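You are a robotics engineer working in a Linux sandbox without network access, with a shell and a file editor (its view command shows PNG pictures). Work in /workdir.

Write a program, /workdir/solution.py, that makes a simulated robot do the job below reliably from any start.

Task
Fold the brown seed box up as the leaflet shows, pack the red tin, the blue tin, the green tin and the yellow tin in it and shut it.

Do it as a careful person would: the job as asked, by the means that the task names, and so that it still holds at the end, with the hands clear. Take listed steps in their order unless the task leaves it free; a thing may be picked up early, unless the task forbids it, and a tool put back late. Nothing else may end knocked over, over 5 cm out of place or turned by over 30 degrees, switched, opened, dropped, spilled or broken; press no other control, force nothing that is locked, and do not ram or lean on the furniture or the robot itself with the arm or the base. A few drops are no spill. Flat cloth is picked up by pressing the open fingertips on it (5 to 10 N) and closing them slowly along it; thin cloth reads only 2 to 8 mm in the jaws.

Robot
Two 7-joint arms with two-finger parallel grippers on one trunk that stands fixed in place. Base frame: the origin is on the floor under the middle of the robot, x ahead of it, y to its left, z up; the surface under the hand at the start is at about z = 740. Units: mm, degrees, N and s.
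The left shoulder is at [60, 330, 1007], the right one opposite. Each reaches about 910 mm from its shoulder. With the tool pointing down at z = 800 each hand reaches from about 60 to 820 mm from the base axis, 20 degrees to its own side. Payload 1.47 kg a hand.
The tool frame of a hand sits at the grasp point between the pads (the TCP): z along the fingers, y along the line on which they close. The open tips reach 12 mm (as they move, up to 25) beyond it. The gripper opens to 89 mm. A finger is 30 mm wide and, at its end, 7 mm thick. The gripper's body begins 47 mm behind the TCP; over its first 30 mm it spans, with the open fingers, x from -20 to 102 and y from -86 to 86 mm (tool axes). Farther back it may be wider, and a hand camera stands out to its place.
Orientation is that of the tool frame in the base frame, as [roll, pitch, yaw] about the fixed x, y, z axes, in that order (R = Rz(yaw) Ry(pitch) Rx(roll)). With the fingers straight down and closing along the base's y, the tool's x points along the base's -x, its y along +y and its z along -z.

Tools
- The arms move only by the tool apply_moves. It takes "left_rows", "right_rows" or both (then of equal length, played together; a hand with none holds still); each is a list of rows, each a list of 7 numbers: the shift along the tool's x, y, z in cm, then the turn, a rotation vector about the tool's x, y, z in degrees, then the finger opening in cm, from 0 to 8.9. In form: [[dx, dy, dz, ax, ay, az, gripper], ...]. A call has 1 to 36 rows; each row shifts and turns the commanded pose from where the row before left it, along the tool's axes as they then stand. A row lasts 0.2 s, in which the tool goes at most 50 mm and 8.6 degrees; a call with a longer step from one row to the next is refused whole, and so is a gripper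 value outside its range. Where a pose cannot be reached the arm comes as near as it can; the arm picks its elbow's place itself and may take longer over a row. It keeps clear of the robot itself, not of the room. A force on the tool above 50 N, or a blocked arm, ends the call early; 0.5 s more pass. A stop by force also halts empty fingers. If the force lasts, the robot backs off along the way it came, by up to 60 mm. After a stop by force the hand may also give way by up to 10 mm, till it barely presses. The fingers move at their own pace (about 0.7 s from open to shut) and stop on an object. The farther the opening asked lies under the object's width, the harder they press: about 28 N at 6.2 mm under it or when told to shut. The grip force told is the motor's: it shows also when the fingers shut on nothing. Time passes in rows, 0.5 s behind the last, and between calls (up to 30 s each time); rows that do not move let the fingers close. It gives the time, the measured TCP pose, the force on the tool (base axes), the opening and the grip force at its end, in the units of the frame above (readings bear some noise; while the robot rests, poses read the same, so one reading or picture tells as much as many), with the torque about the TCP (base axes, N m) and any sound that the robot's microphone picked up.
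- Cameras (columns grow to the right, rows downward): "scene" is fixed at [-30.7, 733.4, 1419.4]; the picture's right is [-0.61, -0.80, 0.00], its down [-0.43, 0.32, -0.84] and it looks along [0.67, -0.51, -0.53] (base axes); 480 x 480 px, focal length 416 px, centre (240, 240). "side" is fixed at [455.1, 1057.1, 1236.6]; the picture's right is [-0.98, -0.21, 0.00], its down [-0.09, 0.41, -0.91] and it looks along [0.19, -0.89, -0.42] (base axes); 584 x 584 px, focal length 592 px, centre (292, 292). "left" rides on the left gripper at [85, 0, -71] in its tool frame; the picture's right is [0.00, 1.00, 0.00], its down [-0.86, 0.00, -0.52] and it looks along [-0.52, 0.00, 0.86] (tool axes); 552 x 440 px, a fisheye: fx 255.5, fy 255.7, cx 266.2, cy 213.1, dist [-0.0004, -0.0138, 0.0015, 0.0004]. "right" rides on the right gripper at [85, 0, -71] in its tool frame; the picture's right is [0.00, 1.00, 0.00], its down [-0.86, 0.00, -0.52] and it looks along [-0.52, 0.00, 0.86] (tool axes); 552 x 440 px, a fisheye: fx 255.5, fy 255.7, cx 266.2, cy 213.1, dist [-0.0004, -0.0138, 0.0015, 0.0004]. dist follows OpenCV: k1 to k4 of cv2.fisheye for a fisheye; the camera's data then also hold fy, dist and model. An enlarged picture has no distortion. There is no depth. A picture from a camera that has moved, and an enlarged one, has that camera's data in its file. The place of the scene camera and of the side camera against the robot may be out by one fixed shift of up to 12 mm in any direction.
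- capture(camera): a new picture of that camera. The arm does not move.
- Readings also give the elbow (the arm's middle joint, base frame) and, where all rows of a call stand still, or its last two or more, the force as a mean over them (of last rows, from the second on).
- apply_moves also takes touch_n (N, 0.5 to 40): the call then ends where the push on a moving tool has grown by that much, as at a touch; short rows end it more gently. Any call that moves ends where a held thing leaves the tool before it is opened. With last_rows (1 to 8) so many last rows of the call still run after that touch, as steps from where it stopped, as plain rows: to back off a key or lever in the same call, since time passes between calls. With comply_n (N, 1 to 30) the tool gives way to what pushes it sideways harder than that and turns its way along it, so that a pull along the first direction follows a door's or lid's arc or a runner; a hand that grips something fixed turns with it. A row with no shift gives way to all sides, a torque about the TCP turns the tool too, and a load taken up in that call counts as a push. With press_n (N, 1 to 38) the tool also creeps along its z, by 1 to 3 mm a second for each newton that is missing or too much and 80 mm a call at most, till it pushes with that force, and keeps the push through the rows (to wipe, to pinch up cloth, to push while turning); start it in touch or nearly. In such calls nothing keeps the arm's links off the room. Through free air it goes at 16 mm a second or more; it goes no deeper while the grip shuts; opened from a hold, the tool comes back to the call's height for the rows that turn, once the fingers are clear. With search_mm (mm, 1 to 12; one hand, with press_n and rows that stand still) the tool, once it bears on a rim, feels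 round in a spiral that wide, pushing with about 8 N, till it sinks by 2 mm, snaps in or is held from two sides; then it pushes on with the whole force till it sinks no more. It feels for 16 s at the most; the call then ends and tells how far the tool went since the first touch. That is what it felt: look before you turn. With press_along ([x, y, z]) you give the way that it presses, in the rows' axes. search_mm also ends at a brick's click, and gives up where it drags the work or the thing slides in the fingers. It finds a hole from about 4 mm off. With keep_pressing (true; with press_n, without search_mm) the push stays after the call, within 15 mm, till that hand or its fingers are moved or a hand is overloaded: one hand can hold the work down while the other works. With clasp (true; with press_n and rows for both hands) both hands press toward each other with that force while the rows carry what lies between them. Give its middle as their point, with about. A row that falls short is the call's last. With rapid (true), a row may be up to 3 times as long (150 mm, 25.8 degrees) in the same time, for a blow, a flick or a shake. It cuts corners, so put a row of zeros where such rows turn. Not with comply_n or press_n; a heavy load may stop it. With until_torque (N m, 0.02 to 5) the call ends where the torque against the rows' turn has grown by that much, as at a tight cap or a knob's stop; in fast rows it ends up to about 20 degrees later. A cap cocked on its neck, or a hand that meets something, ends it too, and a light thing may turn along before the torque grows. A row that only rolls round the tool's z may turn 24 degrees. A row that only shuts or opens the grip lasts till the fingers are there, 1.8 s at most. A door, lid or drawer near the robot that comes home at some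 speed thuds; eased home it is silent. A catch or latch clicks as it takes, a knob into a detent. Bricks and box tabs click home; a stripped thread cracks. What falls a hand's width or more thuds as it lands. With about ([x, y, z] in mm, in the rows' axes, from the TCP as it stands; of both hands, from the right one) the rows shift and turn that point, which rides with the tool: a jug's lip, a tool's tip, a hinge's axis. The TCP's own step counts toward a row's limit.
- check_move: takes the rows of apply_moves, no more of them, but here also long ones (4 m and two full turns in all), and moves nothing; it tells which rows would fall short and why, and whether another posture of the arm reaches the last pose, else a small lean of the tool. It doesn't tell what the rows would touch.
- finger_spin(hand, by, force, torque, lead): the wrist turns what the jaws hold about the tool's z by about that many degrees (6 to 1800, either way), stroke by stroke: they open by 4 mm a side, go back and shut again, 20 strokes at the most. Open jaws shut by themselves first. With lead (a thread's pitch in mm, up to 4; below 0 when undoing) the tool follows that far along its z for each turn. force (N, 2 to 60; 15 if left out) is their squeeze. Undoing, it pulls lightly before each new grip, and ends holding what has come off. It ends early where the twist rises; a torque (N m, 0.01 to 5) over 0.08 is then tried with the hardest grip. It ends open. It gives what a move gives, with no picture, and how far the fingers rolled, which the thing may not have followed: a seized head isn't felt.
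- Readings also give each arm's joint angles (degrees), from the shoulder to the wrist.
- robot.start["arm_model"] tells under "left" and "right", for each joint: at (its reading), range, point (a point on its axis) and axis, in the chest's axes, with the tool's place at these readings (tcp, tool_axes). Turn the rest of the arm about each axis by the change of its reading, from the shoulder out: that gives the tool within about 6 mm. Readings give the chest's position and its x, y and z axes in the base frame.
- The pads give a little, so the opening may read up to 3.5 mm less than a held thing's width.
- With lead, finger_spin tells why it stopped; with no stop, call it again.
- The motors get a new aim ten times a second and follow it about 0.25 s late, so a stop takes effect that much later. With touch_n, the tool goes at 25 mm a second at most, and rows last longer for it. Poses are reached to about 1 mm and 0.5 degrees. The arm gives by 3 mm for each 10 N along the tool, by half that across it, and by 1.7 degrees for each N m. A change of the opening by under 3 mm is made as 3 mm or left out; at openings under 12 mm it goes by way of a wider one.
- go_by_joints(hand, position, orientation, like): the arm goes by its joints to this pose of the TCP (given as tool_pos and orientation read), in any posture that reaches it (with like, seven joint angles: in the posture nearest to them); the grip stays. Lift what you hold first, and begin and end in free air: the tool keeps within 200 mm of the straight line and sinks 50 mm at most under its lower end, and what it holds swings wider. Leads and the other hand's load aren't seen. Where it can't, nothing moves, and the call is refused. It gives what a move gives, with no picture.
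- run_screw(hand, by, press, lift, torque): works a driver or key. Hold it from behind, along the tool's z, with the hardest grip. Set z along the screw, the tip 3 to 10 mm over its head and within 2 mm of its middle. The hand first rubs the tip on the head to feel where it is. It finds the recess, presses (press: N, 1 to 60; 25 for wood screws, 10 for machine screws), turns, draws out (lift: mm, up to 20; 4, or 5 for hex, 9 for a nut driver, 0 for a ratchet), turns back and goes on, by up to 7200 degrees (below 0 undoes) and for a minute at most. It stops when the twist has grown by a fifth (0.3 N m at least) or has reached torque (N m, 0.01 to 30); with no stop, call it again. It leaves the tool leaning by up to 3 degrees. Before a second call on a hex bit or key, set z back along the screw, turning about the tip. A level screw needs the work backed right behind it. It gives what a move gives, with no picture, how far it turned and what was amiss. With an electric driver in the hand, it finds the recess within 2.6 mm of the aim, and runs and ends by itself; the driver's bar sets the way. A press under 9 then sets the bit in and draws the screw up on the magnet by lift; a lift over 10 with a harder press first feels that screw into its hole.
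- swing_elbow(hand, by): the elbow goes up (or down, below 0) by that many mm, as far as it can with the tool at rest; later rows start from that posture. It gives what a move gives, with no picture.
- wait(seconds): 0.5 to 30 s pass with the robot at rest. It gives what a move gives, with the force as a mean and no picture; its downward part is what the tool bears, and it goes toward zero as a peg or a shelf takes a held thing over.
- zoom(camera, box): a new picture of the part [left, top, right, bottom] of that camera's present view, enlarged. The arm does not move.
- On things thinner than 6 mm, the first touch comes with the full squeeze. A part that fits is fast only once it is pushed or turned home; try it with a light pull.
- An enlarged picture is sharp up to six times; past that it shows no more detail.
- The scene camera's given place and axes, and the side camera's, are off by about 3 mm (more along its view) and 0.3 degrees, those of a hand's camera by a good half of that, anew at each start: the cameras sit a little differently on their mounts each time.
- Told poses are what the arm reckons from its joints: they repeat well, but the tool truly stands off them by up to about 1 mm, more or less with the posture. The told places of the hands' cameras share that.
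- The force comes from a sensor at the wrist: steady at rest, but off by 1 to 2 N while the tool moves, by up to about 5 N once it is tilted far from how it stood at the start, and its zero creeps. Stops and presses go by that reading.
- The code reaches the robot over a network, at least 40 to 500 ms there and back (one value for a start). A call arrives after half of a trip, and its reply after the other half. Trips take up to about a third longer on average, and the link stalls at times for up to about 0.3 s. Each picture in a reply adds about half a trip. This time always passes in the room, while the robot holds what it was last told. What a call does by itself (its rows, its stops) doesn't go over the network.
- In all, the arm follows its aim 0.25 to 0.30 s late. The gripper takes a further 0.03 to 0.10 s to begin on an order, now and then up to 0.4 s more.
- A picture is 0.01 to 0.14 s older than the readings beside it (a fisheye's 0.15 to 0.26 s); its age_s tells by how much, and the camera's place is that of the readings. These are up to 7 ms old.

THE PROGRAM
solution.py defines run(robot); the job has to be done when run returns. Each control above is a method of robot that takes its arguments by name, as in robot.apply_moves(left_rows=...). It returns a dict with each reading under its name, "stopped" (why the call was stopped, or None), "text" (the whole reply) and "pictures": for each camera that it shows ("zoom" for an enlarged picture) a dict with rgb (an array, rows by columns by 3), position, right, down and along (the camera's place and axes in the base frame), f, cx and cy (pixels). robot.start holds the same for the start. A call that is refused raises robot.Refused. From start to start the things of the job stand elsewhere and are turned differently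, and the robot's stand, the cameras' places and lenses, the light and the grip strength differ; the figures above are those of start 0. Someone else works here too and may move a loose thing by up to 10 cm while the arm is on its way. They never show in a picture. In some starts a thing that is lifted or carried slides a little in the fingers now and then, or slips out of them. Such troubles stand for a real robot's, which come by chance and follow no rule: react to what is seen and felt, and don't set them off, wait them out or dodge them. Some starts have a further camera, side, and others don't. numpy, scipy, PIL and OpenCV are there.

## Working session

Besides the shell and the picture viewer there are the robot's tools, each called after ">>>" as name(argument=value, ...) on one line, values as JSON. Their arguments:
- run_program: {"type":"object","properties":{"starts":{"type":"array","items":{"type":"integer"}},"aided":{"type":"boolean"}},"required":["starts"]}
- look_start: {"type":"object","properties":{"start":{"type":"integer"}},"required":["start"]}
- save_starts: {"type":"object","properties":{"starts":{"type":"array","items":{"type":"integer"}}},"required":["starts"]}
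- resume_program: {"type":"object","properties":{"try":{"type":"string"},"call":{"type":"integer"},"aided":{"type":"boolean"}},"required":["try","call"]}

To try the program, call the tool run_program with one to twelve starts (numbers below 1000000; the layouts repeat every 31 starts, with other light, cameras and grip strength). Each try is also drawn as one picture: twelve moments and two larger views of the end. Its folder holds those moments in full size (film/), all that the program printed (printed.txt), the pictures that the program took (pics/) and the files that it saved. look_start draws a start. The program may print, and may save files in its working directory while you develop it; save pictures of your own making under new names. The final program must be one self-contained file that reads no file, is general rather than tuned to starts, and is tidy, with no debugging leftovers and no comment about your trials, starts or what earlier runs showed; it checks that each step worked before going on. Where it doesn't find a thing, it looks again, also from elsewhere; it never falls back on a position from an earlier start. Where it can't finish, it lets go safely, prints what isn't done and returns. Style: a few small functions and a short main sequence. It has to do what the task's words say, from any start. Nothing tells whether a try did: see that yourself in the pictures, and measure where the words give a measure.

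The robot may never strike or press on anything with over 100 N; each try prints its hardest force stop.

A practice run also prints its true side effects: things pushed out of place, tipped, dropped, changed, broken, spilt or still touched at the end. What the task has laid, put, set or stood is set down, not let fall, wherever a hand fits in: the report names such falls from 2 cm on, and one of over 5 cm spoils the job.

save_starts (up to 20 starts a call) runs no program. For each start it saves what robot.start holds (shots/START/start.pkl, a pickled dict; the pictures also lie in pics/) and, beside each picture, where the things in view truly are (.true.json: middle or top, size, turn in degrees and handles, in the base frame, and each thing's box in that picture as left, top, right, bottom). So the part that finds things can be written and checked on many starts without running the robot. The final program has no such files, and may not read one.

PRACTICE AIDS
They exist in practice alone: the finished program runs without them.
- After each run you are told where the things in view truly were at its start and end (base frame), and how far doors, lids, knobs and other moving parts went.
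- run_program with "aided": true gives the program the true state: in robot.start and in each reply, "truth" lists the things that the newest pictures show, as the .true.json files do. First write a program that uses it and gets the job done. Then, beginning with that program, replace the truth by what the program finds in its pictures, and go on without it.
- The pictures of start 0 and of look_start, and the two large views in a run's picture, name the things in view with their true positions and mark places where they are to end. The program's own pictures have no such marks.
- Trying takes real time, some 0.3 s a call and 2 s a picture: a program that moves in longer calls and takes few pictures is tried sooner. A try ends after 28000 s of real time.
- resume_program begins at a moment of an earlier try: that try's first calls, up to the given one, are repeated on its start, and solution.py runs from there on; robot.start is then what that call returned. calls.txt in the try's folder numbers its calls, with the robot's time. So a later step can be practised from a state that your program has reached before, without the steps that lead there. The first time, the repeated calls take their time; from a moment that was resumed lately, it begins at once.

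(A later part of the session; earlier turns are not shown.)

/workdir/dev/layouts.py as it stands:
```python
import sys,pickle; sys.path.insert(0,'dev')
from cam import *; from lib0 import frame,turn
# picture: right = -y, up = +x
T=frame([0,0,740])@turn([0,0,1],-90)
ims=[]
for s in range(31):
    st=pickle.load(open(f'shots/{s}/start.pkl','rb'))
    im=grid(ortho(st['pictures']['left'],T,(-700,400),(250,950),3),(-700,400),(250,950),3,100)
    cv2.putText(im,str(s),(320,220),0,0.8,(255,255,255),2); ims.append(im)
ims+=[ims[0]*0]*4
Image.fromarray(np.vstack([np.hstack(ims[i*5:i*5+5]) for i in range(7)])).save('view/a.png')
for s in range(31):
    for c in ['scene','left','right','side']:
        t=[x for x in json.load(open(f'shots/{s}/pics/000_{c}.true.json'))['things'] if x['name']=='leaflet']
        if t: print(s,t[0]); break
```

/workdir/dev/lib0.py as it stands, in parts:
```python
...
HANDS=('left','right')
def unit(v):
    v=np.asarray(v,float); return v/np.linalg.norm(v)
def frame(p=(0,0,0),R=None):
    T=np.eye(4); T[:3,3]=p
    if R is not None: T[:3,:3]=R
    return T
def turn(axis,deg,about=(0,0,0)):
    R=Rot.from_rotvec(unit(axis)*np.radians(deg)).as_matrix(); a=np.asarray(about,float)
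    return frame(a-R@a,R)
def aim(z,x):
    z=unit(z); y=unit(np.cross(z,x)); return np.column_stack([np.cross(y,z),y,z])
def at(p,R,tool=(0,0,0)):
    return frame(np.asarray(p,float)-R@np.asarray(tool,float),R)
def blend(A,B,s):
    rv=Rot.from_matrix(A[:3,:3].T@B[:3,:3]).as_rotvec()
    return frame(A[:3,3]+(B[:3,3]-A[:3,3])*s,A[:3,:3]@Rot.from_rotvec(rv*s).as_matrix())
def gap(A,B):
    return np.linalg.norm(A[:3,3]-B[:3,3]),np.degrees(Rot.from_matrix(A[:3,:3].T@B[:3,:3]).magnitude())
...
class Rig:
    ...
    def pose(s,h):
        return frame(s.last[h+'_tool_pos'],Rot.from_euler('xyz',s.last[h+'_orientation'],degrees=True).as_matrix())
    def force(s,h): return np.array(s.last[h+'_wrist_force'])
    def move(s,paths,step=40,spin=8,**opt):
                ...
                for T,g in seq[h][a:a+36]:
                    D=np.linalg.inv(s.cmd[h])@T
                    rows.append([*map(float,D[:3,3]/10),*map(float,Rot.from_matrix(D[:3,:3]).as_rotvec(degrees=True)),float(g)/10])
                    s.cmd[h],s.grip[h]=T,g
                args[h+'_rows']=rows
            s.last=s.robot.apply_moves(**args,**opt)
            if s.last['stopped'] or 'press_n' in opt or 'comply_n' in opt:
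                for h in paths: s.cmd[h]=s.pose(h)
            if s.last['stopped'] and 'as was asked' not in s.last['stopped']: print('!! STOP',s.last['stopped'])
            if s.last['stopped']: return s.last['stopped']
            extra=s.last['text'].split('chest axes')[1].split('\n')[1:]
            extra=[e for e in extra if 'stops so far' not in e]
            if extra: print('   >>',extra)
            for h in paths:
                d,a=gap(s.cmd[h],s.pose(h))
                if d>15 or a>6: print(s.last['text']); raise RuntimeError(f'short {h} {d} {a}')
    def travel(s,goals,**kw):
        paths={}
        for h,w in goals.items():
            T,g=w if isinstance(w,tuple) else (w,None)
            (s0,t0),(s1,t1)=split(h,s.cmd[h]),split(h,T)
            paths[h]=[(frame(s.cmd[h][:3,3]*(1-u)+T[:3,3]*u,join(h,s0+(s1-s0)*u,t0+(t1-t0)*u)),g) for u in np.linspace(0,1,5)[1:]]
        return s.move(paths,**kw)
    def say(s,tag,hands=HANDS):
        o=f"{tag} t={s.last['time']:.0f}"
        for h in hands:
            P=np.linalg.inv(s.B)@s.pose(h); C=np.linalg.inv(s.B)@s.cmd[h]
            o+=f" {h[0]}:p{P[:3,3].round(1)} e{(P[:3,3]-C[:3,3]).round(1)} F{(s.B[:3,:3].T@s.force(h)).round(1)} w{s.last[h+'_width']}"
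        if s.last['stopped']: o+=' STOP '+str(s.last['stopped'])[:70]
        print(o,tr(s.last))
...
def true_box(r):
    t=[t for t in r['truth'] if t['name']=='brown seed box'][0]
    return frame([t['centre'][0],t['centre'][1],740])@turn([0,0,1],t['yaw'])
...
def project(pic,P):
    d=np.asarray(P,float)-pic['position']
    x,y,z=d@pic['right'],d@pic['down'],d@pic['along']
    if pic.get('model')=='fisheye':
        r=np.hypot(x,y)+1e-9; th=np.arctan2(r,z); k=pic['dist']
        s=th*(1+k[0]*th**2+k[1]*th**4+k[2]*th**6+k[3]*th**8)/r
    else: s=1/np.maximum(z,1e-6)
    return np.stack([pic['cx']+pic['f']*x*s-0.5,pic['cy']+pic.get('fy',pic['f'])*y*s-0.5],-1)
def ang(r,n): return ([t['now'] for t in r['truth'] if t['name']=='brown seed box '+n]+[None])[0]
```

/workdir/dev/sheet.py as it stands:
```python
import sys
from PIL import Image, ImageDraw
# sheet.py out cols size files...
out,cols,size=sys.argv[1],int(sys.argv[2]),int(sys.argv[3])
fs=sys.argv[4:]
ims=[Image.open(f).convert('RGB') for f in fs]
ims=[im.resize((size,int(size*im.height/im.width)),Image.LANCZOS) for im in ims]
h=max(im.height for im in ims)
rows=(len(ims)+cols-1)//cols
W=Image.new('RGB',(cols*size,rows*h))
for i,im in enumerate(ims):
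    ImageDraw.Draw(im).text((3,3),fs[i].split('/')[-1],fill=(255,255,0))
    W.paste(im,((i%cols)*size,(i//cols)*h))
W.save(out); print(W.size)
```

View /workdir/view/a.png

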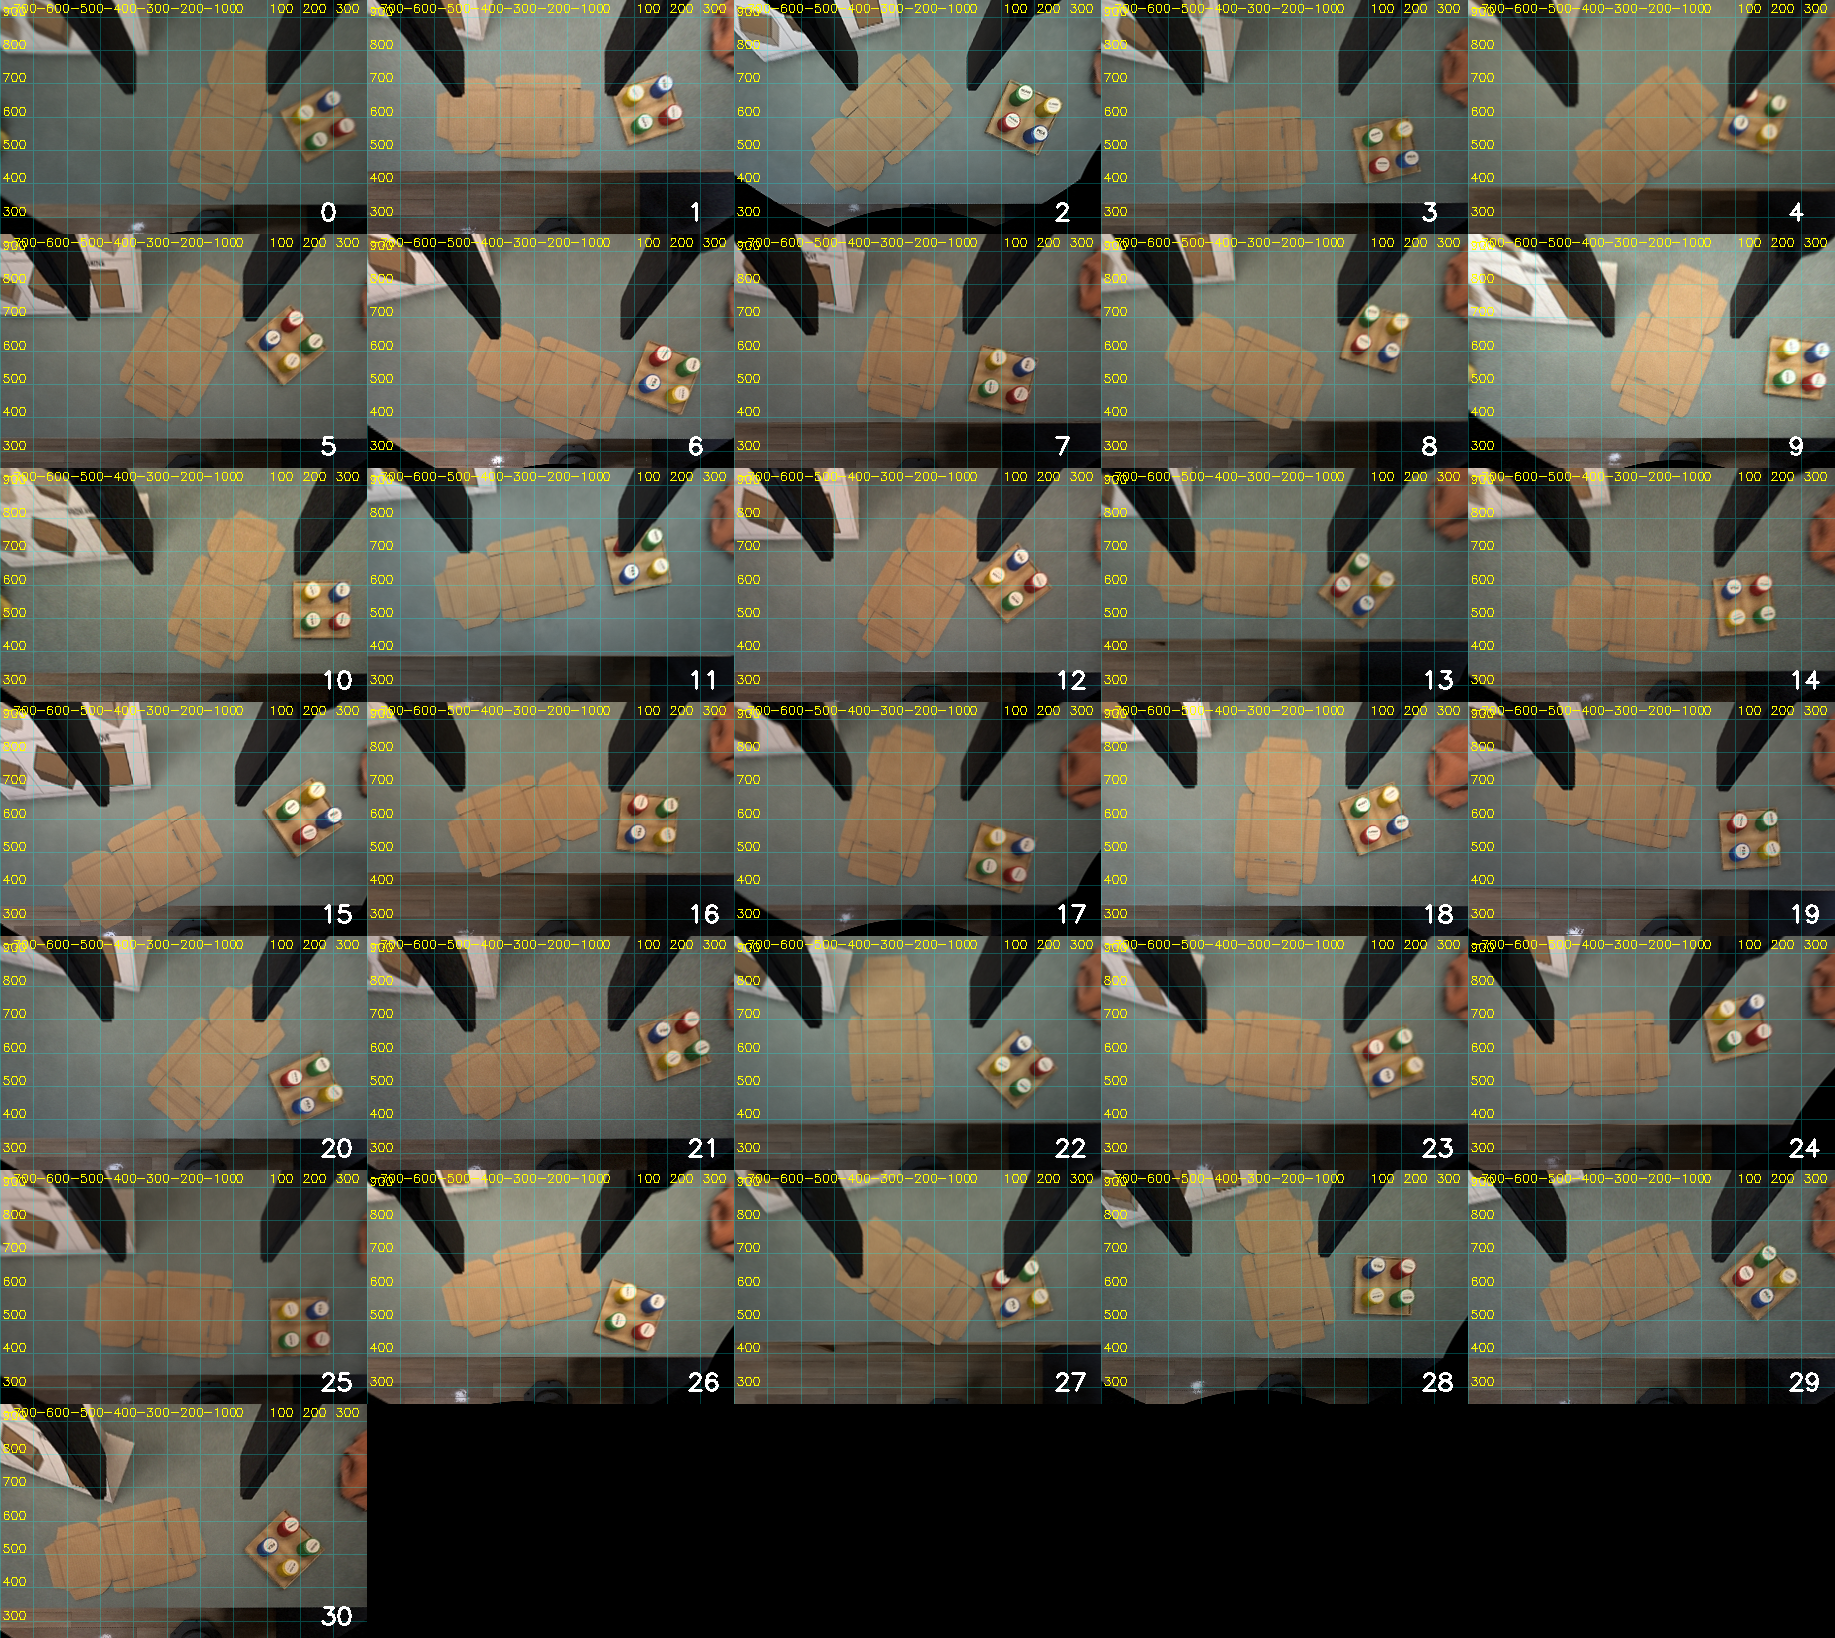

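```bash
cd /workdir
cat > dev/e1.py <<'E'
def run(robot):
    g=Rig(robot); B=g.B=true_box(robot.start)
    R0=aim([0,0,-1],[1,0,0]); tip=[0,0,12.1]
    g.travel({'left':(B@at([30,30,40],R0,tip),89)})
    g.move({'left':B@at([30,30,4],R0,tip)},step=15)
    g.move({'left':[None]*5},press_n=8); g.say('press',['left'])
    B=g.B=frame([415,130,740])
    z=g.cmd['left'][2,3]; T=B@at([30,30,4],R0,tip); T[2,3]=z
    g.move({'left':T},step=10,press_n=8); g.say('slid',['left'])
    g.move({'left':[None]*5},press_n=20,keep_pressing=True); g.say('hold',['left'])
    B=g.B=true_box(g.last)
    R=aim([0.577,0,-1],[-1,0.0,0]); pt=[-15,0,24.2]
    def P(th,back=0):
        a=np.radians(th); u=np.array([-np.cos(a),0,np.sin(a)]); n=np.array([-np.sin(a),0,-np.cos(a)])
        p=np.array([-81.5,-30,1.5])+n*(1.5+back)+(u*40.7+12*R[:,2] if th<60 else u*28.7)
        return B@at(p,R,pt)
    g.travel({'right':(frame([-15,0,80])@P(0),0)})
    g.move({'right':[frame([-15,0,0])@P(0),P(0,3),None,None]}); g.say('under',['right'])
    last=0
    for th in (5,10,20,30,45,60,90,110,130):
        g.move({'right':[P(t) for t in np.arange(last,th+.1,5)]+[None,None]}); g.say(f'th{th}',['right'])
        if th in (20,45,90,110,130):
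            last=max(0,th-60)
            g.move({'right':[P(t) for t in np.arange(th,last-.1,-5)]+[None,None]}); print('   free',ang(g.last,'left side'))
    g.last=robot.wait(seconds=20); print('   free',ang(g.last,'left side'))
E
cat dev/lib0.py dev/e1.py > solution.py
```

```text
(no output)
```

>>> run_program(starts=[3], aided=true)

```text
start 3: the program ran to its end; ended at 82 s after 22 calls; force stops 0; side effects: swap box is still touched; swap box left side is still touched; picture: runs/014_start3/film.png
truly, at the start (base frame, mm): brown seed box middle [503.0, 223.0, 741.0], turned 4.0 degrees; tin middle [447.0, -123.0, 758.0], turned -89.0 degrees; brown seed box inside top [503.0, 225.0, 743.0], turned 4.0 degrees; tin middle [466.0, -205.0, 758.0], turned -80.0 degrees; tin middle [529.0, -104.0, 758.0], turned -71.0 degrees; tin middle [548.0, -186.0, 758.0], turned -62.0 degrees; brown seed box left side middle [400.0, 216.0, 741.0], turned to 0.0 degrees (shut 90.0, open 0.0); brown seed box left front ear middle [407.0, 116.0, 741.0], turned to -0.0 degrees (shut 90.0, open 0.0); brown seed box front wall middle [510.0, 125.0, 741.0], turned to -0.0 degrees (shut 90.0, open 0.0); brown seed box left back ear middle [393.0, 313.0, 741.0], turned to 0.0 degrees (shut 90.0, open 0.0); brown seed box wall top middle [512.0, 101.0, 741.0], turned to -0.0 degrees (shut 90.0, open 0.0); brown seed box inner wall middle [514.0, 76.0, 741.0], turned to 0.0 degrees (shut 90.0, open 0.0); brown seed box back wall middle [495.0, 321.0, 741.0], turned to -0.0 degrees (shut 90.0, open 0.0); tin board middle [498.0, -154.0, 745.0], turned -77.0 degrees; brown seed box right side middle [606.0, 231.0, 741.0], turned to 0.0 degrees (shut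 90.0, open 0.0); brown seed box right front ear middle [613.0, 131.0, 741.0], turned to -0.0 degrees (shut 90.0, open 0.0)
truly, at the end (base frame, mm): brown seed box middle [433.0, 150.0, 741.0], turned 0.0 degrees; tin middle [447.0, -123.0, 758.0], turned -89.0 degrees; brown seed box inside top [433.0, 152.0, 743.0], turned 0.0 degrees; tin middle [466.0, -205.0, 758.0], turned -80.0 degrees; tin middle [529.0, -104.0, 758.0], turned -71.0 degrees; tin middle [548.0, -186.0, 758.0], turned -62.0 degrees; brown seed box left side middle [342.0, 150.0, 761.0], turned to 65.2 degrees (shut 90.0, open 0.0); brown seed box left front ear middle [342.0, 50.0, 761.0], turned to 0.0 degrees (shut 90.0, open 0.0); brown seed box right side middle [536.0, 150.0, 742.0], turned to 0.0 degrees (shut 90.0, open 0.0); brown seed box back wall middle [433.0, 248.0, 741.0], turned to 0.0 degrees (shut 90.0, open 0.0); brown seed box front wall middle [432.0, 52.0, 741.0], turned to -0.0 degrees (shut 90.0, open 0.0); brown seed box right back ear middle [536.0, 247.0, 742.0], turned to 0.0 degrees (shut 90.0, open 0.0); brown seed box left back ear middle [343.0, 248.0, 761.0], turned to 0.0 degrees (shut 90.0, open 0.0); brown seed box wall top middle [432.0, 27.0, 742.0], turned to 0.0 degrees (shut 90.0, open 0.0); brown seed box right front ear middle [535.0, 49.0, 742.0], turned to -0.0 degrees (shut 90.0, open 0.0); brown seed box inner wall middle [432.0, 2.0, 742.0], turned to -0.0 degrees (shut 90.0, open 0.0)
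truly, parts that move: brown seed box left side turns from 90 (shut) to 0 (open) degrees: 0 at the start, 0 to 122 on the way, 65.2 at the end; brown seed box left front ear turns from 90 (shut) to 0 (open) degrees: -0 at the start, -0 to -0 on the way, 0 at the end; brown seed box front wall turns from 90 (shut) to 0 (open) degrees: -0 at the start, -0 to -0 on the way, -0 at the end; brown seed box left back ear turns from 90 (shut) to 0 (open) degrees: 0 at the start, 0 to 0 on the way, 0 at the end; brown seed box wall top turns from 90 (shut) to 0 (open) degrees: -0 at the start, -0 to -0 on the way, 0 at the end; brown seed box inner wall turns from 90 (shut) to 0 (open) degrees: 0 at the start, 0 to 0 on the way, -0 at the end; brown seed box back wall turns from 90 (shut) to 0 (open) degrees: -0 at the start, -0 to -0 on the way, 0 at the end; brown seed box right side turns from 90 (shut) to 0 (open) degrees: 0 at the start, 0 to 0 on the way, 0 at the end
press t=8 l:p[30.6 29.1 15.2] e[0. 0. 0.] F[-0.4 -0.6  5.7] w89.3 box[503, 223, 741],4,0
slid t=11 l:p[32.3 31.  14.8] e[0. 0. 0.] F[1.4 2.6 6.4] w89.7 box[430, 151, 741],-1,0
hold t=13 l:p[32.3 30.8 14.5] e[0. 0. 0.] F[-3.3  4.4 19.6] w89.7 box[430, 151, 741],0,0
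under t=18 r:p[-140.9  -29.7    0.4] e[0.4 0.3 0.3] F[-0.4  0.2  0.2] w0.0 box[431, 151, 741],0,0
th5 t=19 r:p[-141.1  -30.     6.5] e[ 0.2  0.  -0.1] F[-1.8 -0.4 -2. ] w0.0 box[431, 151, 741],0,0 LS=7
th10 t=21 r:p[-140.7  -30.2    9.4] e[ 0.2 -0.2 -0.8] F[-2.  -0.7 -3.3] w0.0 box[431, 151, 741],0,0 LS=11
th20 t=23 r:p[-139.9  -30.5   15.5] e[-0.6 -0.5 -1.6] F[-2.3 -0.4 -4.5] w0.0 box[432, 151, 741],0,0 LS=17
   free 4.5
th30 t=27 r:p[-137.8  -30.3   22.6] e[-1.2 -0.3 -1. ] F[-2.6  0.3 -4.1] w0.0 box[432, 150, 741],0,0 LS=26
th45 t=30 r:p[-131.9  -30.1   31.6] e[-1.5 -0.1 -0.7] F[-3.5 -0.7 -2.9] w0.0 box[432, 150, 741],0,0 LS=40
   free 17.6
th60 t=37 r:p[-124.4  -29.8   38.5] e[-2.2  0.2 -0.6] F[-3.7 -1.  -1.7] w0.0 box[432, 150, 741],0,0 LS=54
th90 t=42 r:p[-111.1  -29.1   44.8] e[-3.   0.9  1.1] F[-5.  -0.8  0.9] w0.0 box[433, 150, 741],0,0 LS=79
   free 39.2
th110 t=50 r:p[-99.8 -29.5  44.7] e[-1.6  0.5  2.3] F[-4.6 -1.2  2.9] w0.0 box[433, 150, 741],0,0 LS=101
   free 51.3
th130 t=58 r:p[-89.5 -29.4  40.8] e[-0.2  0.6  2.9] F[-3.  -1.1  3.7] w0.0 box[433, 150, 741],0,0 LS=122
   free 65.0
   free 65.2
```

```bash
cd /workdir && cat > dev/e1.py <<'E'
def run(robot):
    g=Rig(robot); B=g.B=true_box(robot.start)
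    R=aim([0.577,0,-1],[-1,0.0,0]); pt=[-15,0,24.2]
    def P(th,back=0):
        a=np.radians(th); u=np.array([-np.cos(a),0,np.sin(a)]); n=np.array([-np.sin(a),0,-np.cos(a)])
        Rr=turn([0,1,0],max(0,th-130)*0.6)[:3,:3]@R
        p=np.array([-81.5,-45,1.5])+n*(1.5+back)+(u*40.7+12*R[:,2] if th<60 else u*28.7)
        return B@at(p,Rr,pt)
    def go(a,b): g.move({'right':[P(t) for t in np.linspace(a,b,int(abs(a-b)/8)+2)]+[None,None]})
    go(70,40); print('free',ang(g.last,'left side'))
    for th,w in ((130,0),(130,0),(130,20),(150,0),(165,0),(178,0),(178,15)):
        go(40,th); g.say(f'th{th}',['right'])
        if w: g.move({'right':[None]*(5*w)}); g.say(f' held',['right'])
        go(th,40); print('   free',ang(g.last,'left side'))
    g.last=robot.wait(seconds=20); print('   free',ang(g.last,'left side'))
    last=40
    for th in (80,90,100,110,120):
        go(last,th); last=th; g.say(f'th{th}',['right'])
E
cat dev/lib0.py dev/e1.py > solution.py
```

```text
(no output)
```

>>> resume_program(try="014_start3", call=21, aided=true)

```text
start 3: the program crashed; ended at 128 s after 15 calls; force stops 0; side effects: swap box is still touched; swap box left side is still touched; picture: runs/015_start3/film.png
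truly, at the start (base frame, mm): brown seed box middle [503.0, 223.0, 741.0], turned 4.0 degrees; tin middle [447.0, -123.0, 758.0], turned -89.0 degrees; brown seed box inside top [503.0, 225.0, 743.0], turned 4.0 degrees; tin middle [466.0, -205.0, 758.0], turned -80.0 degrees; tin middle [529.0, -104.0, 758.0], turned -71.0 degrees; tin middle [548.0, -186.0, 758.0], turned -62.0 degrees; brown seed box left side middle [400.0, 216.0, 741.0], turned to 0.0 degrees (shut 90.0, open 0.0); brown seed box left front ear middle [407.0, 116.0, 741.0], turned to -0.0 degrees (shut 90.0, open 0.0); brown seed box front wall middle [510.0, 125.0, 741.0], turned to -0.0 degrees (shut 90.0, open 0.0); brown seed box left back ear middle [393.0, 313.0, 741.0], turned to 0.0 degrees (shut 90.0, open 0.0); brown seed box wall top middle [512.0, 101.0, 741.0], turned to -0.0 degrees (shut 90.0, open 0.0); brown seed box inner wall middle [514.0, 76.0, 741.0], turned to 0.0 degrees (shut 90.0, open 0.0); brown seed box back wall middle [495.0, 321.0, 741.0], turned to -0.0 degrees (shut 90.0, open 0.0); tin board middle [498.0, -154.0, 745.0], turned -77.0 degrees; brown seed box right side middle [606.0, 231.0, 741.0], turned to 0.0 degrees (shut 90.0, open 0.0); brown seed box right front ear middle [613.0, 131.0, 741.0], turned to -0.0 degrees (shut 90.0, open 0.0)
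truly, at the end (base frame, mm): brown seed box middle [434.0, 150.0, 741.0], turned 0.0 degrees; tin middle [447.0, -123.0, 758.0], turned -89.0 degrees; brown seed box inside top [434.0, 151.0, 743.0], turned 0.0 degrees; tin middle [466.0, -205.0, 758.0], turned -80.0 degrees; tin middle [529.0, -104.0, 758.0], turned -71.0 degrees; tin middle [548.0, -186.0, 758.0], turned -62.0 degrees; brown seed box left side middle [370.0, 150.0, 754.0], turned to 144.0 degrees (shut 90.0, open 0.0); brown seed box left front ear middle [364.0, 51.0, 762.0], turned to -20.7 degrees (shut 90.0, open 0.0); brown seed box right side middle [537.0, 150.0, 742.0], turned to 0.0 degrees (shut 90.0, open 0.0); brown seed box back wall middle [434.0, 248.0, 742.0], turned to 0.0 degrees (shut 90.0, open 0.0); brown seed box front wall middle [434.0, 51.0, 742.0], turned to 0.0 degrees (shut 90.0, open 0.0); brown seed box wall top middle [434.0, 27.0, 742.0], turned to -0.0 degrees (shut 90.0, open 0.0); brown seed box left back ear middle [365.0, 246.0, 761.0], turned to -20.6 degrees (shut 90.0, open 0.0); brown seed box right back ear middle [537.0, 247.0, 742.0], turned to 0.0 degrees (shut 90.0, open 0.0); brown seed box inner wall middle [434.0, 2.0, 742.0], turned to -0.0 degrees (shut 90.0, open 0.0); brown seed box right front ear middle [537.0, 49.0, 742.0], turned to 0.0 degrees (shut 90.0, open 0.0)
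truly, parts that move: brown seed box left side turns from 90 (shut) to 0 (open) degrees: 0 at the start, 0 to 144 on the way, 144 at the end; brown seed box left front ear turns from 90 (shut) to 0 (open) degrees: -0 at the start, -20.7 to -0 on the way, -20.7 at the end; brown seed box front wall turns from 90 (shut) to 0 (open) degrees: -0 at the start, -0 to -0 on the way, 0 at the end; brown seed box left back ear turns from 90 (shut) to 0 (open) degrees: 0 at the start, -20.6 to 0 on the way, -20.6 at the end; brown seed box wall top turns from 90 (shut) to 0 (open) degrees: -0 at the start, -0 to -0 on the way, -0 at the end; brown seed box inner wall turns from 90 (shut) to 0 (open) degrees: 0 at the start, 0 to 0 on the way, -0 at the end; brown seed box back wall turns from 90 (shut) to 0 (open) degrees: -0 at the start, -0 to -0 on the way, 0 at the end; brown seed box right side turns from 90 (shut) to 0 (open) degrees: 0 at the start, 0 to 0 on the way, 0 at the end
.7  39.1] e[-1.7  0.3  1.2] F[-3.6 -0.8  2.2] w0.0 box[433, 150, 741],0,0 LS=126
   free 68.1
th130 t=74 r:p[-90.6 -44.7  38.8] e[-1.3  0.3  0.9] F[-3.5 -0.6  2.2] w0.0 box[433, 150, 741],0,0 LS=127
   free 70.8
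th130 t=82 r:p[-90.8 -45.1  38.8] e[-1.5 -0.1  0.9] F[-3.9 -0.2  1.4] w0.0 box[433, 150, 741],0,0 LS=127
 held t=103 r:p[-90.5 -45.2  38.8] e[-1.2 -0.2  0.9] F[-3.3 -0.2  1.4] w0.0 box[433, 150, 741],0,0 LS=127
   free 75.2
th150 t=111 r:p[-82.  -44.   39.3] e[-2.9  1.   3.8] F[-7.1 -3.1  8. ] w0.0 box[434, 150, 741],0,0 LS=140 LFE=-10 LBE=-10
   free 79.0
th165 t=119 r:p[-79.  -44.   39.9] e[-6.2  1.   8. ] F[-10.4  -5.2  13.3] w0.0 box[434, 150, 741],0,0 LS=143 LFE=-17 LBE=-17
   free 81.6
time: 127.6
left_tool_pos: [450.6, 159.7, 754.2]
left_orientation: [-179.8, -0.6, 0.3]
left_wrist_force: [2.2, 1.8, 18.9]
left_still pressing with: 20
left_torque: [0.24, 0.09, 0.04]
left_width: 89.7
left_gripper_force: 1.7
left_joint angles: [38.0, 16.2, -13.5, 138.4, 7.6, 25.6, 18.5]
left_elbow: [170.9, 259.1, 1273.8]
right_tool_pos: [354.3, 106.0, 779.4]
right_orientation: [179.8, 12.7, -179.8]
right_wrist_force: [-9.3, -4.0, 12.3]
right_torque: [-0.13, 0.0, -0.07]
right_width: 0.0
right_gripper_force: 22.1
right_joint angles: [49.1, 24.3, 9.3, 121.0, -28.7, 31.1, -98.7]
right_elbow: [163.0, -197.9, 1253.1]
right hand out of reach, approached as far as the arm can: row 18 (row 18: the arm would meet the other arm; short by 3.0 mm and 3.0 degrees)
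right joints allow a turn about the tool's z of: [110.0, -30.0]
chest position: [-0.5, -0.2, 1006.9]
chest axes: [[1.0, 0.0, 0.0006], [0.0, 1.0, 0.0002], [-0.0006, -0.0002, 1.0]]
Traceback (most recent call last):
  File "solution.py", line 114, in run
    go(40,th); g.say(f'th{th}',['right'])
    ~~^^^^^^^
  File "solution.py", line 111, in go
    def go(a,b): g.move({'right':[P(t) for t in np.linspace(a,b,int(abs(a-b)/8)+2)]+[None,None]})
                 ~~~~~~^^^^^^^^^^^^^^^^^^^^^^^^^^^^^^^^^^^^^^^^^^^^^^^^^^^^^^^^^^^^^^^^^^^^^^^^^^
  File "solution.py", line 69, in move
    if d>15 or a>6: print(s.last['text']); raise RuntimeError(f'short {h} {d} {a}')
                                           ^^^^^^^^^^^^^^^^^^^^^^^^^^^^^^^^^^^^^^^^
RuntimeError: short right 15.503450025578037 11.518935934714996
```

```bash
cd /workdir
cat > dev/e1.py <<'E'
def run(robot):
    g=Rig(robot); B=true_box(robot.start)
    R0=aim([0,0,-1],[1,0,0]); tip=[0,0,12.1]
    c=(B@[0,30,0,1])[:3]
    g.travel({'left':(at(c+[0,0,40],R0,tip),89)})
    g.move({'left':[at(c+[0,0,6],R0,tip)]},step=15)
    g.move({'left':[at(c+[0,0,-2],R0,tip)]},step=3); g.say('press',['left'])
    for st in (4,10,25):
        g.move({'left':frame([-25,10,0])@g.cmd['left']},step=st); g.say(f'drag{st}',['left'])
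    g.move({'left':turn([0,0,1],20,g.cmd['left'][:3,3])@g.cmd['left']},spin=3); g.say('twist',['left']); print(g.last['left_torque'])
    g.move({'left':(frame([0,0,50])@g.cmd['left'],0)})
    B=true_box(g.last); tip=[0,0,24.2]
    P={'left':(B@[-102,97,0,1])[:3],'right':(B@[102,97,0,1])[:3]}
    g.travel({h:(at(P[h]+[0,0,40],R0,tip),0) for h in HANDS})
    g.move({h:at(P[h]+[0,0,6],R0,tip) for h in HANDS},step=15)
    g.move({h:at(P[h]+[0,0,0],R0,tip) for h in HANDS},step=3); g.say('press')
    c=(P['left']+P['right'])/2
    for d in (15,15,-30):
        g.move({h:[turn([0,0,1],d*u,c)@g.cmd[h] for u in np.linspace(0,1,7)] for h in HANDS}); g.say(f'turn{d}')
    g.move({h:frame([0,0,50])@g.cmd[h] for h in HANDS})
    # friction with a tilted tip on the table
    for tl in (0,30,45):
        R=turn([0,1,0],-tl)[:3,:3]@R0; pt=[-15,0,24.2]
        g.move({'left':[at([520,400,40],R,pt),at([520,400,5],R,pt)]})
        g.move({'left':[at([520,400,-3],R,pt),None,None]},step=3); print(tl,(g.pose('left')@[*pt,1])[2],g.force('left'))
        g.move({'left':[at([520,420,-3],R,pt)]},step=3); print('  ',g.force('left'))
        g.move({'left':[at([520,420,40],R,pt)]})
E
cat dev/lib0.py dev/e1.py > solution.py
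```

```text
(no output)
```

>>> run_program(starts=[18], aided=true)

```text
start 18: the program ran to its end; ended at 58 s after 27 calls; force stops 12, the hardest at 85 N; side effects: swap box left back ear is still touched; picture: runs/016_start18/film.png
truly, at the start (base frame, mm): brown seed box middle [543.0, 171.0, 741.0], turned -94.0 degrees; tin middle [543.0, -95.0, 758.0], turned -81.0 degrees; brown seed box inside top [545.0, 171.0, 743.0], turned -94.0 degrees; tin middle [573.0, -174.0, 758.0], turned -72.0 degrees; tin middle [622.0, -66.0, 758.0], turned -63.0 degrees; tin middle [651.0, -144.0, 758.0], turned -54.0 degrees; tin board middle [597.0, -120.0, 745.0], turned -69.0 degrees; brown seed box wall top middle [420.0, 180.0, 741.0], turned to -0.0 degrees (shut 90.0, open 0.0); brown seed box front wall middle [445.0, 179.0, 741.0], turned to -0.0 degrees (shut 90.0, open 0.0); brown seed box inner wall middle [396.0, 182.0, 741.0], turned to 0.0 degrees (shut 90.0, open 0.0); brown seed box left front ear middle [451.0, 281.0, 741.0], turned to -0.0 degrees (shut 90.0, open 0.0); brown seed box right front ear middle [435.0, 76.0, 741.0], turned to -0.0 degrees (shut 90.0, open 0.0); brown seed box left side middle [551.0, 274.0, 741.0], turned to 0.0 degrees (shut 90.0, open 0.0); brown seed box right side middle [535.0, 68.0, 741.0], turned to 0.0 degrees (shut 90.0, open 0.0); brown seed box back wall middle [641.0, 163.0, 741.0], turned to -0.0 degrees (shut 90.0, open 0.0); brown seed box left back ear middle [648.0, 266.0, 741.0], turned to 0.0 degrees (shut 90.0, open 0.0)
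truly, at the end (base frame, mm): brown seed box middle [508.0, 199.0, 742.0], turned -95.0 degrees; tin middle [543.0, -95.0, 758.0], turned -81.0 degrees; brown seed box inside top [510.0, 199.0, 743.0], turned -95.0 degrees; tin middle [573.0, -174.0, 758.0], turned -72.0 degrees; tin middle [622.0, -66.0, 758.0], turned -63.0 degrees; tin middle [651.0, -144.0, 758.0], turned -54.0 degrees; brown seed box left back ear middle [614.0, 293.0, 741.0], turned to 0.0 degrees (shut 90.0, open 0.0); brown seed box right back ear middle [597.0, 88.0, 742.0], turned to 0.0 degrees (shut 90.0, open 0.0); brown seed box left side middle [517.0, 301.0, 741.0], turned to -0.0 degrees (shut 90.0, open 0.0); brown seed box right side middle [500.0, 96.0, 742.0], turned to 0.0 degrees (shut 90.0, open 0.0); brown seed box left lid wing middle [709.0, 276.0, 742.0], turned to 0.0 degrees (shut 90.0, open 0.0); brown seed box back wall middle [606.0, 191.0, 741.0], turned to 0.0 degrees (shut 90.0, open 0.0); brown seed box right lid wing middle [694.0, 90.0, 742.0], turned to 0.0 degrees (shut 90.0, open 0.0); brown seed box lid middle [699.0, 183.0, 741.0], turned to -0.0 degrees (shut 90.0, open 0.0); brown seed box right front ear middle [400.0, 104.0, 742.0], turned to 0.0 degrees (shut 90.0, open 0.0); brown seed box left front ear middle [417.0, 309.0, 742.0], turned to 0.0 degrees (shut 90.0, open 0.0)
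truly, parts that move: brown seed box wall top turns from 90 (shut) to 0 (open) degrees: -0 at the start, -0 to -0 on the way, 0 at the end; brown seed box front wall turns from 90 (shut) to 0 (open) degrees: -0 at the start, -0 to -0 on the way, 0 at the end; brown seed box inner wall turns from 90 (shut) to 0 (open) degrees: 0 at the start, 0 to 0 on the way, 0 at the end; brown seed box left front ear turns from 90 (shut) to 0 (open) degrees: -0 at the start, -0 to -0 on the way, 0 at the end; brown seed box right front ear turns from 90 (shut) to 0 (open) degrees: -0 at the start, -0 to -0 on the way, 0 at the end; brown seed box left side turns from 90 (shut) to 0 (open) degrees: 0 at the start, 0 to 0 on the way, -0 at the end; brown seed box right side turns from 90 (shut) to 0 (open) degrees: 0 at the start, 0 to 0 on the way, 0 at the end; brown seed box back wall turns from 90 (shut) to 0 (open) degrees: -0 at the start, -0 to -0 on the way, 0 at the end
36.5 273.6 767.3] e[-0.  -0.4  3.1] F[0.9 0.4 2.3] w0.0 r:p[622.1  90.1 767.1] e[-0.6  1.   2.9] F[-3.  -0.7  6.2] w0.0 box[491, 154, 741],-72,0
turn-30 t=32 l:p[588.6 282.9 767.2] e[ 0.1 -0.3  3. ] F[-1.7 -0.2  2.9] w0.0 r:p[572.3  80.1 767.1] e[1.6 0.2 2.9] F[ 1.3 -0.7  5.4] w0.0 box[483, 188, 742],-93,0
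!! STOP stopped in row 3 (left hand): the force on the tool passed its limit at 85 N (the readings are from after the stop); the commanded pose is now the measured one
!! STOP stopped in row 10 (left hand): the force on the tool passed its limit at 55 N (the readings are from after the stop); the commanded pose is now the measured one
0 743.074188660317 [-1.7  0.1  3.8]
!! STOP stopped in row 10 (left hand): the force on the tool passed its limit at 54 N (the readings are from after the stop); the commanded pose is now the measured one
   [-2.3 -0.4  5.3]
!! STOP stopped in row 2 (left hand): the force on the tool passed its limit at 61 N (the readings are from after the stop); the commanded pose is now the measured one
!! STOP stopped in row 2 (left hand): the force on the tool passed its limit at 60 N (the readings are from after the stop); the commanded pose is now the measured one
!! STOP stopped in row 10 (left hand): the force on the tool passed its limit at 55 N (the readings are from after the stop); the commanded pose is now the measured one
30 742.878956642082 [-2.6 -0.5  6. ]
!! STOP stopped in row 10 (left hand): the force on the tool passed its limit at 55 N (the readings are from after the stop); the commanded pose is now the measured one
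   [-2.5 -0.4  5.5]
!! STOP stopped in row 2 (left hand): the force on the tool passed its limit at 63 N (the readings are from after the stop); the commanded pose is now the measured one
!! STOP stopped in row 3 (left hand): the force on the tool passed its limit at 69 N (the readings are from after the stop); the commanded pose is now the measured one
!! STOP stopped in row 9 (left hand): the force on the tool passed its limit at 56 N (the readings are from after the stop); the commanded pose is now the measured one
45 742.7494945108895 [-3.4 -1.   7.7]
!! STOP stopped in row 10 (left hand): the force on the tool passed its limit at 56 N (the readings are from after the stop); the commanded pose is now the measured one
   [-2.9 -0.8  6.6]
!! STOP stopped in row 2 (left hand): the force on the tool passed its limit at 64 N (the readings are from after the stop); the commanded pose is now the measured one
```

```bash
cd /workdir && head -11 runs/016_start18/printed.txt | cut -c1-220; sed -i "s/not in s.last\['stopped'\]: print('!! STOP',s.last\['stopped'\])/not in s.last['stopped']: raise RuntimeError(s.last['stopped'])/" dev/lib0.py
```

```text
press t=8 l:p[573.6 168.2 755. ] e[ 0.7 -0.7  4.9] F[-1.4  0.4  6.8] w89.1 box[543, 171, 741],-94,0
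drag4 t=11 l:p[550.3 177.2 755. ] e[ 2.4 -1.7  4.9] F[ 1.7 -0.5  5.1] w88.7 box[523, 178, 741],-95,0
drag10 t=12 l:p[525.5 187.3 755.1] e[ 2.6 -1.6  5. ] F[ 2.2 -0.7  6.1] w89.1 box[504, 185, 741],-95,0
drag25 t=13 l:p[500.2 196.8 755.2] e[ 2.3 -2.1  5.1] F[ 1.8 -0.6  4.8] w89.1 box[486, 191, 741],-95,0
twist t=16 l:p[499.5 198.2 754.6] e[ 1.6 -0.7  4.5] F[1.  1.5 7.5] w89.8 box[484, 190, 741],-95,0
[0.04, 0.08, -0.19]
press t=26 l:p[588.4 282.9 767.3] e[-0.1 -0.3  3.1] F[-1.   1.1  2.5] w0.0 r:p[571.1  80.4 766.9] e[0.4 0.5 2.7] F[-2.6 -1.5  6.6] w0.0 box[483, 190, 742],-95,0
turn15 t=28 l:p[561.9 281.4 767.1] e[-0.  -0.6  2.9] F[0.3 0.2 3.3] w0.0 r:p[597.   82.5 767.1] e[-0.3  1.4  2.9] F[-2.7  0.5  5.5] w0.0 box[485, 172, 742],-83,0
turn15 t=30 l:p[536.5 273.6 767.3] e[-0.  -0.4  3.1] F[0.9 0.4 2.3] w0.0 r:p[622.1  90.1 767.1] e[-0.6  1.   2.9] F[-3.  -0.7  6.2] w0.0 box[491, 154, 741],-72,0
turn-30 t=32 l:p[588.6 282.9 767.2] e[ 0.1 -0.3  3. ] F[-1.7 -0.2  2.9] w0.0 r:p[572.3  80.1 767.1] e[1.6 0.2 2.9] F[ 1.3 -0.7  5.4] w0.0 box[483, 188, 742],-93,0
!! STOP stopped in row 3 (left hand): the force on the tool passed its limit at 85 N (the readings are from after the stop); the commanded pose is now the measured one
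```

```bash
cd /workdir
cat > dev/st1.py <<'E'
TIP=24.2
def lean(d,deg):
    """hand leaning toward horizontal direction d, camera on that side"""
    d=unit([d[0],d[1],0]); return aim(-d*np.sin(np.radians(deg))-[0,0,np.cos(np.radians(deg))],d)
def along(g,h,v): return [float(a) for a in g.cmd[h][:3,:3].T@unit(v)]
def hold(g,h,p,R,pt=(15,0,TIP),f=22,w=0):
    B=g.B
    g.travel({h:(B@at([p[0],p[1],70],R,pt),w)})
    g.move({h:B@at([p[0],p[1],9],R,pt)},step=25)
    g.move({h:B@at([p[0],p[1],1],R,pt)},step=4)
    g.move({h:[None]*6},press_n=f,press_along=along(g,h,[0,0,-1]),keep_pressing=True); g.say('hold',[h])
    g.B=true_box(g.last)
def up(g,h,d=70): g.move({h:frame([0,0,d])@g.cmd[h]},step=25)
def snap(g,cam='side',p=(0,0,30),r=170):
    pic=CAMS[cam]; P=(g.B@[*p,1])[:3]; u,v=project(pic,P); half=r*pic['f']/((P-pic['position'])@pic['along']); n=pic['cx']*2
    u=np.clip(u,half,n-half); v=np.clip(v,half,n-half)
    r=g.robot.zoom(camera=cam,box=[int(u-half),int(v-half),int(u+half),int(v+half)]); g.last['truth']=r['truth']
def side(g,h,sx):
    B=g.B; R=lean([sx,0],25); pt=[-15,0,TIP]
    def P(th,back=0,y=-58):
        a=np.radians(th); u=np.array([sx*np.cos(a),0,np.sin(a)]); n=np.array([sx*np.sin(a),0,-np.cos(a)])
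        p=np.array([sx*81.5,y,1.5])+n*(1.5+back)+(u*40.7+10*R[:,2] if th<65 else u*30.7)
        return B@at(p,R,pt)
    out=B@frame([sx*14,0,0])@np.linalg.inv(B)@P(0)
    g.travel({h:(frame([0,0,80])@out,0)})
    g.move({h:out},step=25)
    g.move({h:[P(t) for t in np.arange(0,141,7)]+[None]*5}); g.say('side',[h])
    g.move({h:[P(t) for t in np.arange(130,59,-14)]+[P(66,10)]}); g.say('free',[h])
def ear(g,h,sx,sy,top):
    B=g.B; R=lean([sx,0],20); r=36 if sy<0 else 33
    def P(ph,back=0,z=20):
        a=np.radians(ph); u=np.array([-sx*np.sin(a),sy*np.cos(a),0]); n=np.array([sx*np.cos(a),sy*np.sin(a),0])
        off=np.interp(ph,[70,110],[14,-22])
        hx=np.interp(ph,[60,130],[83,90])
        return B@at(np.array([sx*(hx+off),sy*(73.2+7),z])+u*r+n*(1.5+back),R,[0,0,TIP])
    g.travel({h:P(0,16,65)})
    g.move({h:P(0,16)},step=25)
    for t in range(10,top+1,10):
        g.move({h:P(t)},step=8)
        if t%30==0 or t>130: g.say(f'ear{t}',[h])
    g.move({h:[None]*4+[P(top-20),P(top-40),P(top-40,0,65)]},step=15); g.say('free',[h])
E
cat > dev/e1.py <<'E'
def run(robot):
    global CAMS; CAMS=robot.start['pictures']
    import sys; sys.stdout=open('log.txt','w',buffering=1)
    g=Rig(robot); goal=frame([372,180,740])@turn([0,0,1],-90)
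    R0=aim([0,0,-1],[1,0,0]); tip=[0,0,TIP]
    for i in range(3):
        B=true_box(g.last); d,a=gap(B,goal); print('gap',d,a)
        if d<5 and a<3: break
        P={'left':(B@[-102,97,0,1])[:3],'right':(B@[102,97,0,1])[:3]}
        g.travel({h:(at(P[h]+[0,0,40],R0,tip),0) for h in HANDS})
        g.move({h:at(P[h]+[0,0,6],R0,tip) for h in HANDS},step=15)
        g.move({h:at(P[h]+[0,0,-2],R0,tip) for h in HANDS},step=3)
        g.move({h:[blend(B,goal,u)@np.linalg.inv(B)@g.cmd[h] for u in np.linspace(0,1.0 if d>60 else 1.2,7)] for h in HANDS},step=15); g.say('drag')
        g.move({h:frame([0,0,30])@g.cmd[h] for h in HANDS})
    g.B=true_box(g.last)
    g.travel({'left':g.B@at([-150,-50,80],lean([-1,0],25),tip),'right':g.B@at([100,0,80],lean([1,0],20),tip)})
    snap(g)
    hold(g,'right',[25,10],lean([1,0],20))
    side(g,'left',-1); snap(g)
    ear(g,'left',-1,-1,170); snap(g)
    ear(g,'left',-1,1,160); snap(g)
E
cat dev/lib0.py dev/st1.py dev/e1.py > solution.py
cat > dev/last.sh <<'E'
#!/bin/bash
# print log of last run, make sheet of its zooms
d=$(ls -d /workdir/runs/* | tail -1); echo $d; cat $d/log.txt | cut -c1-260; tail -1 $d/calls.txt
n=${1:-8}; ls $d/pics/*zoom.png >/dev/null 2>&1 && python3 /workdir/dev/sheet.py /workdir/view/a.png ${2:-4} ${3:-450} $(ls $d/pics/*zoom.png | tail -$n)
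E
chmod +x dev/last.sh
```

```text
(no output)
```

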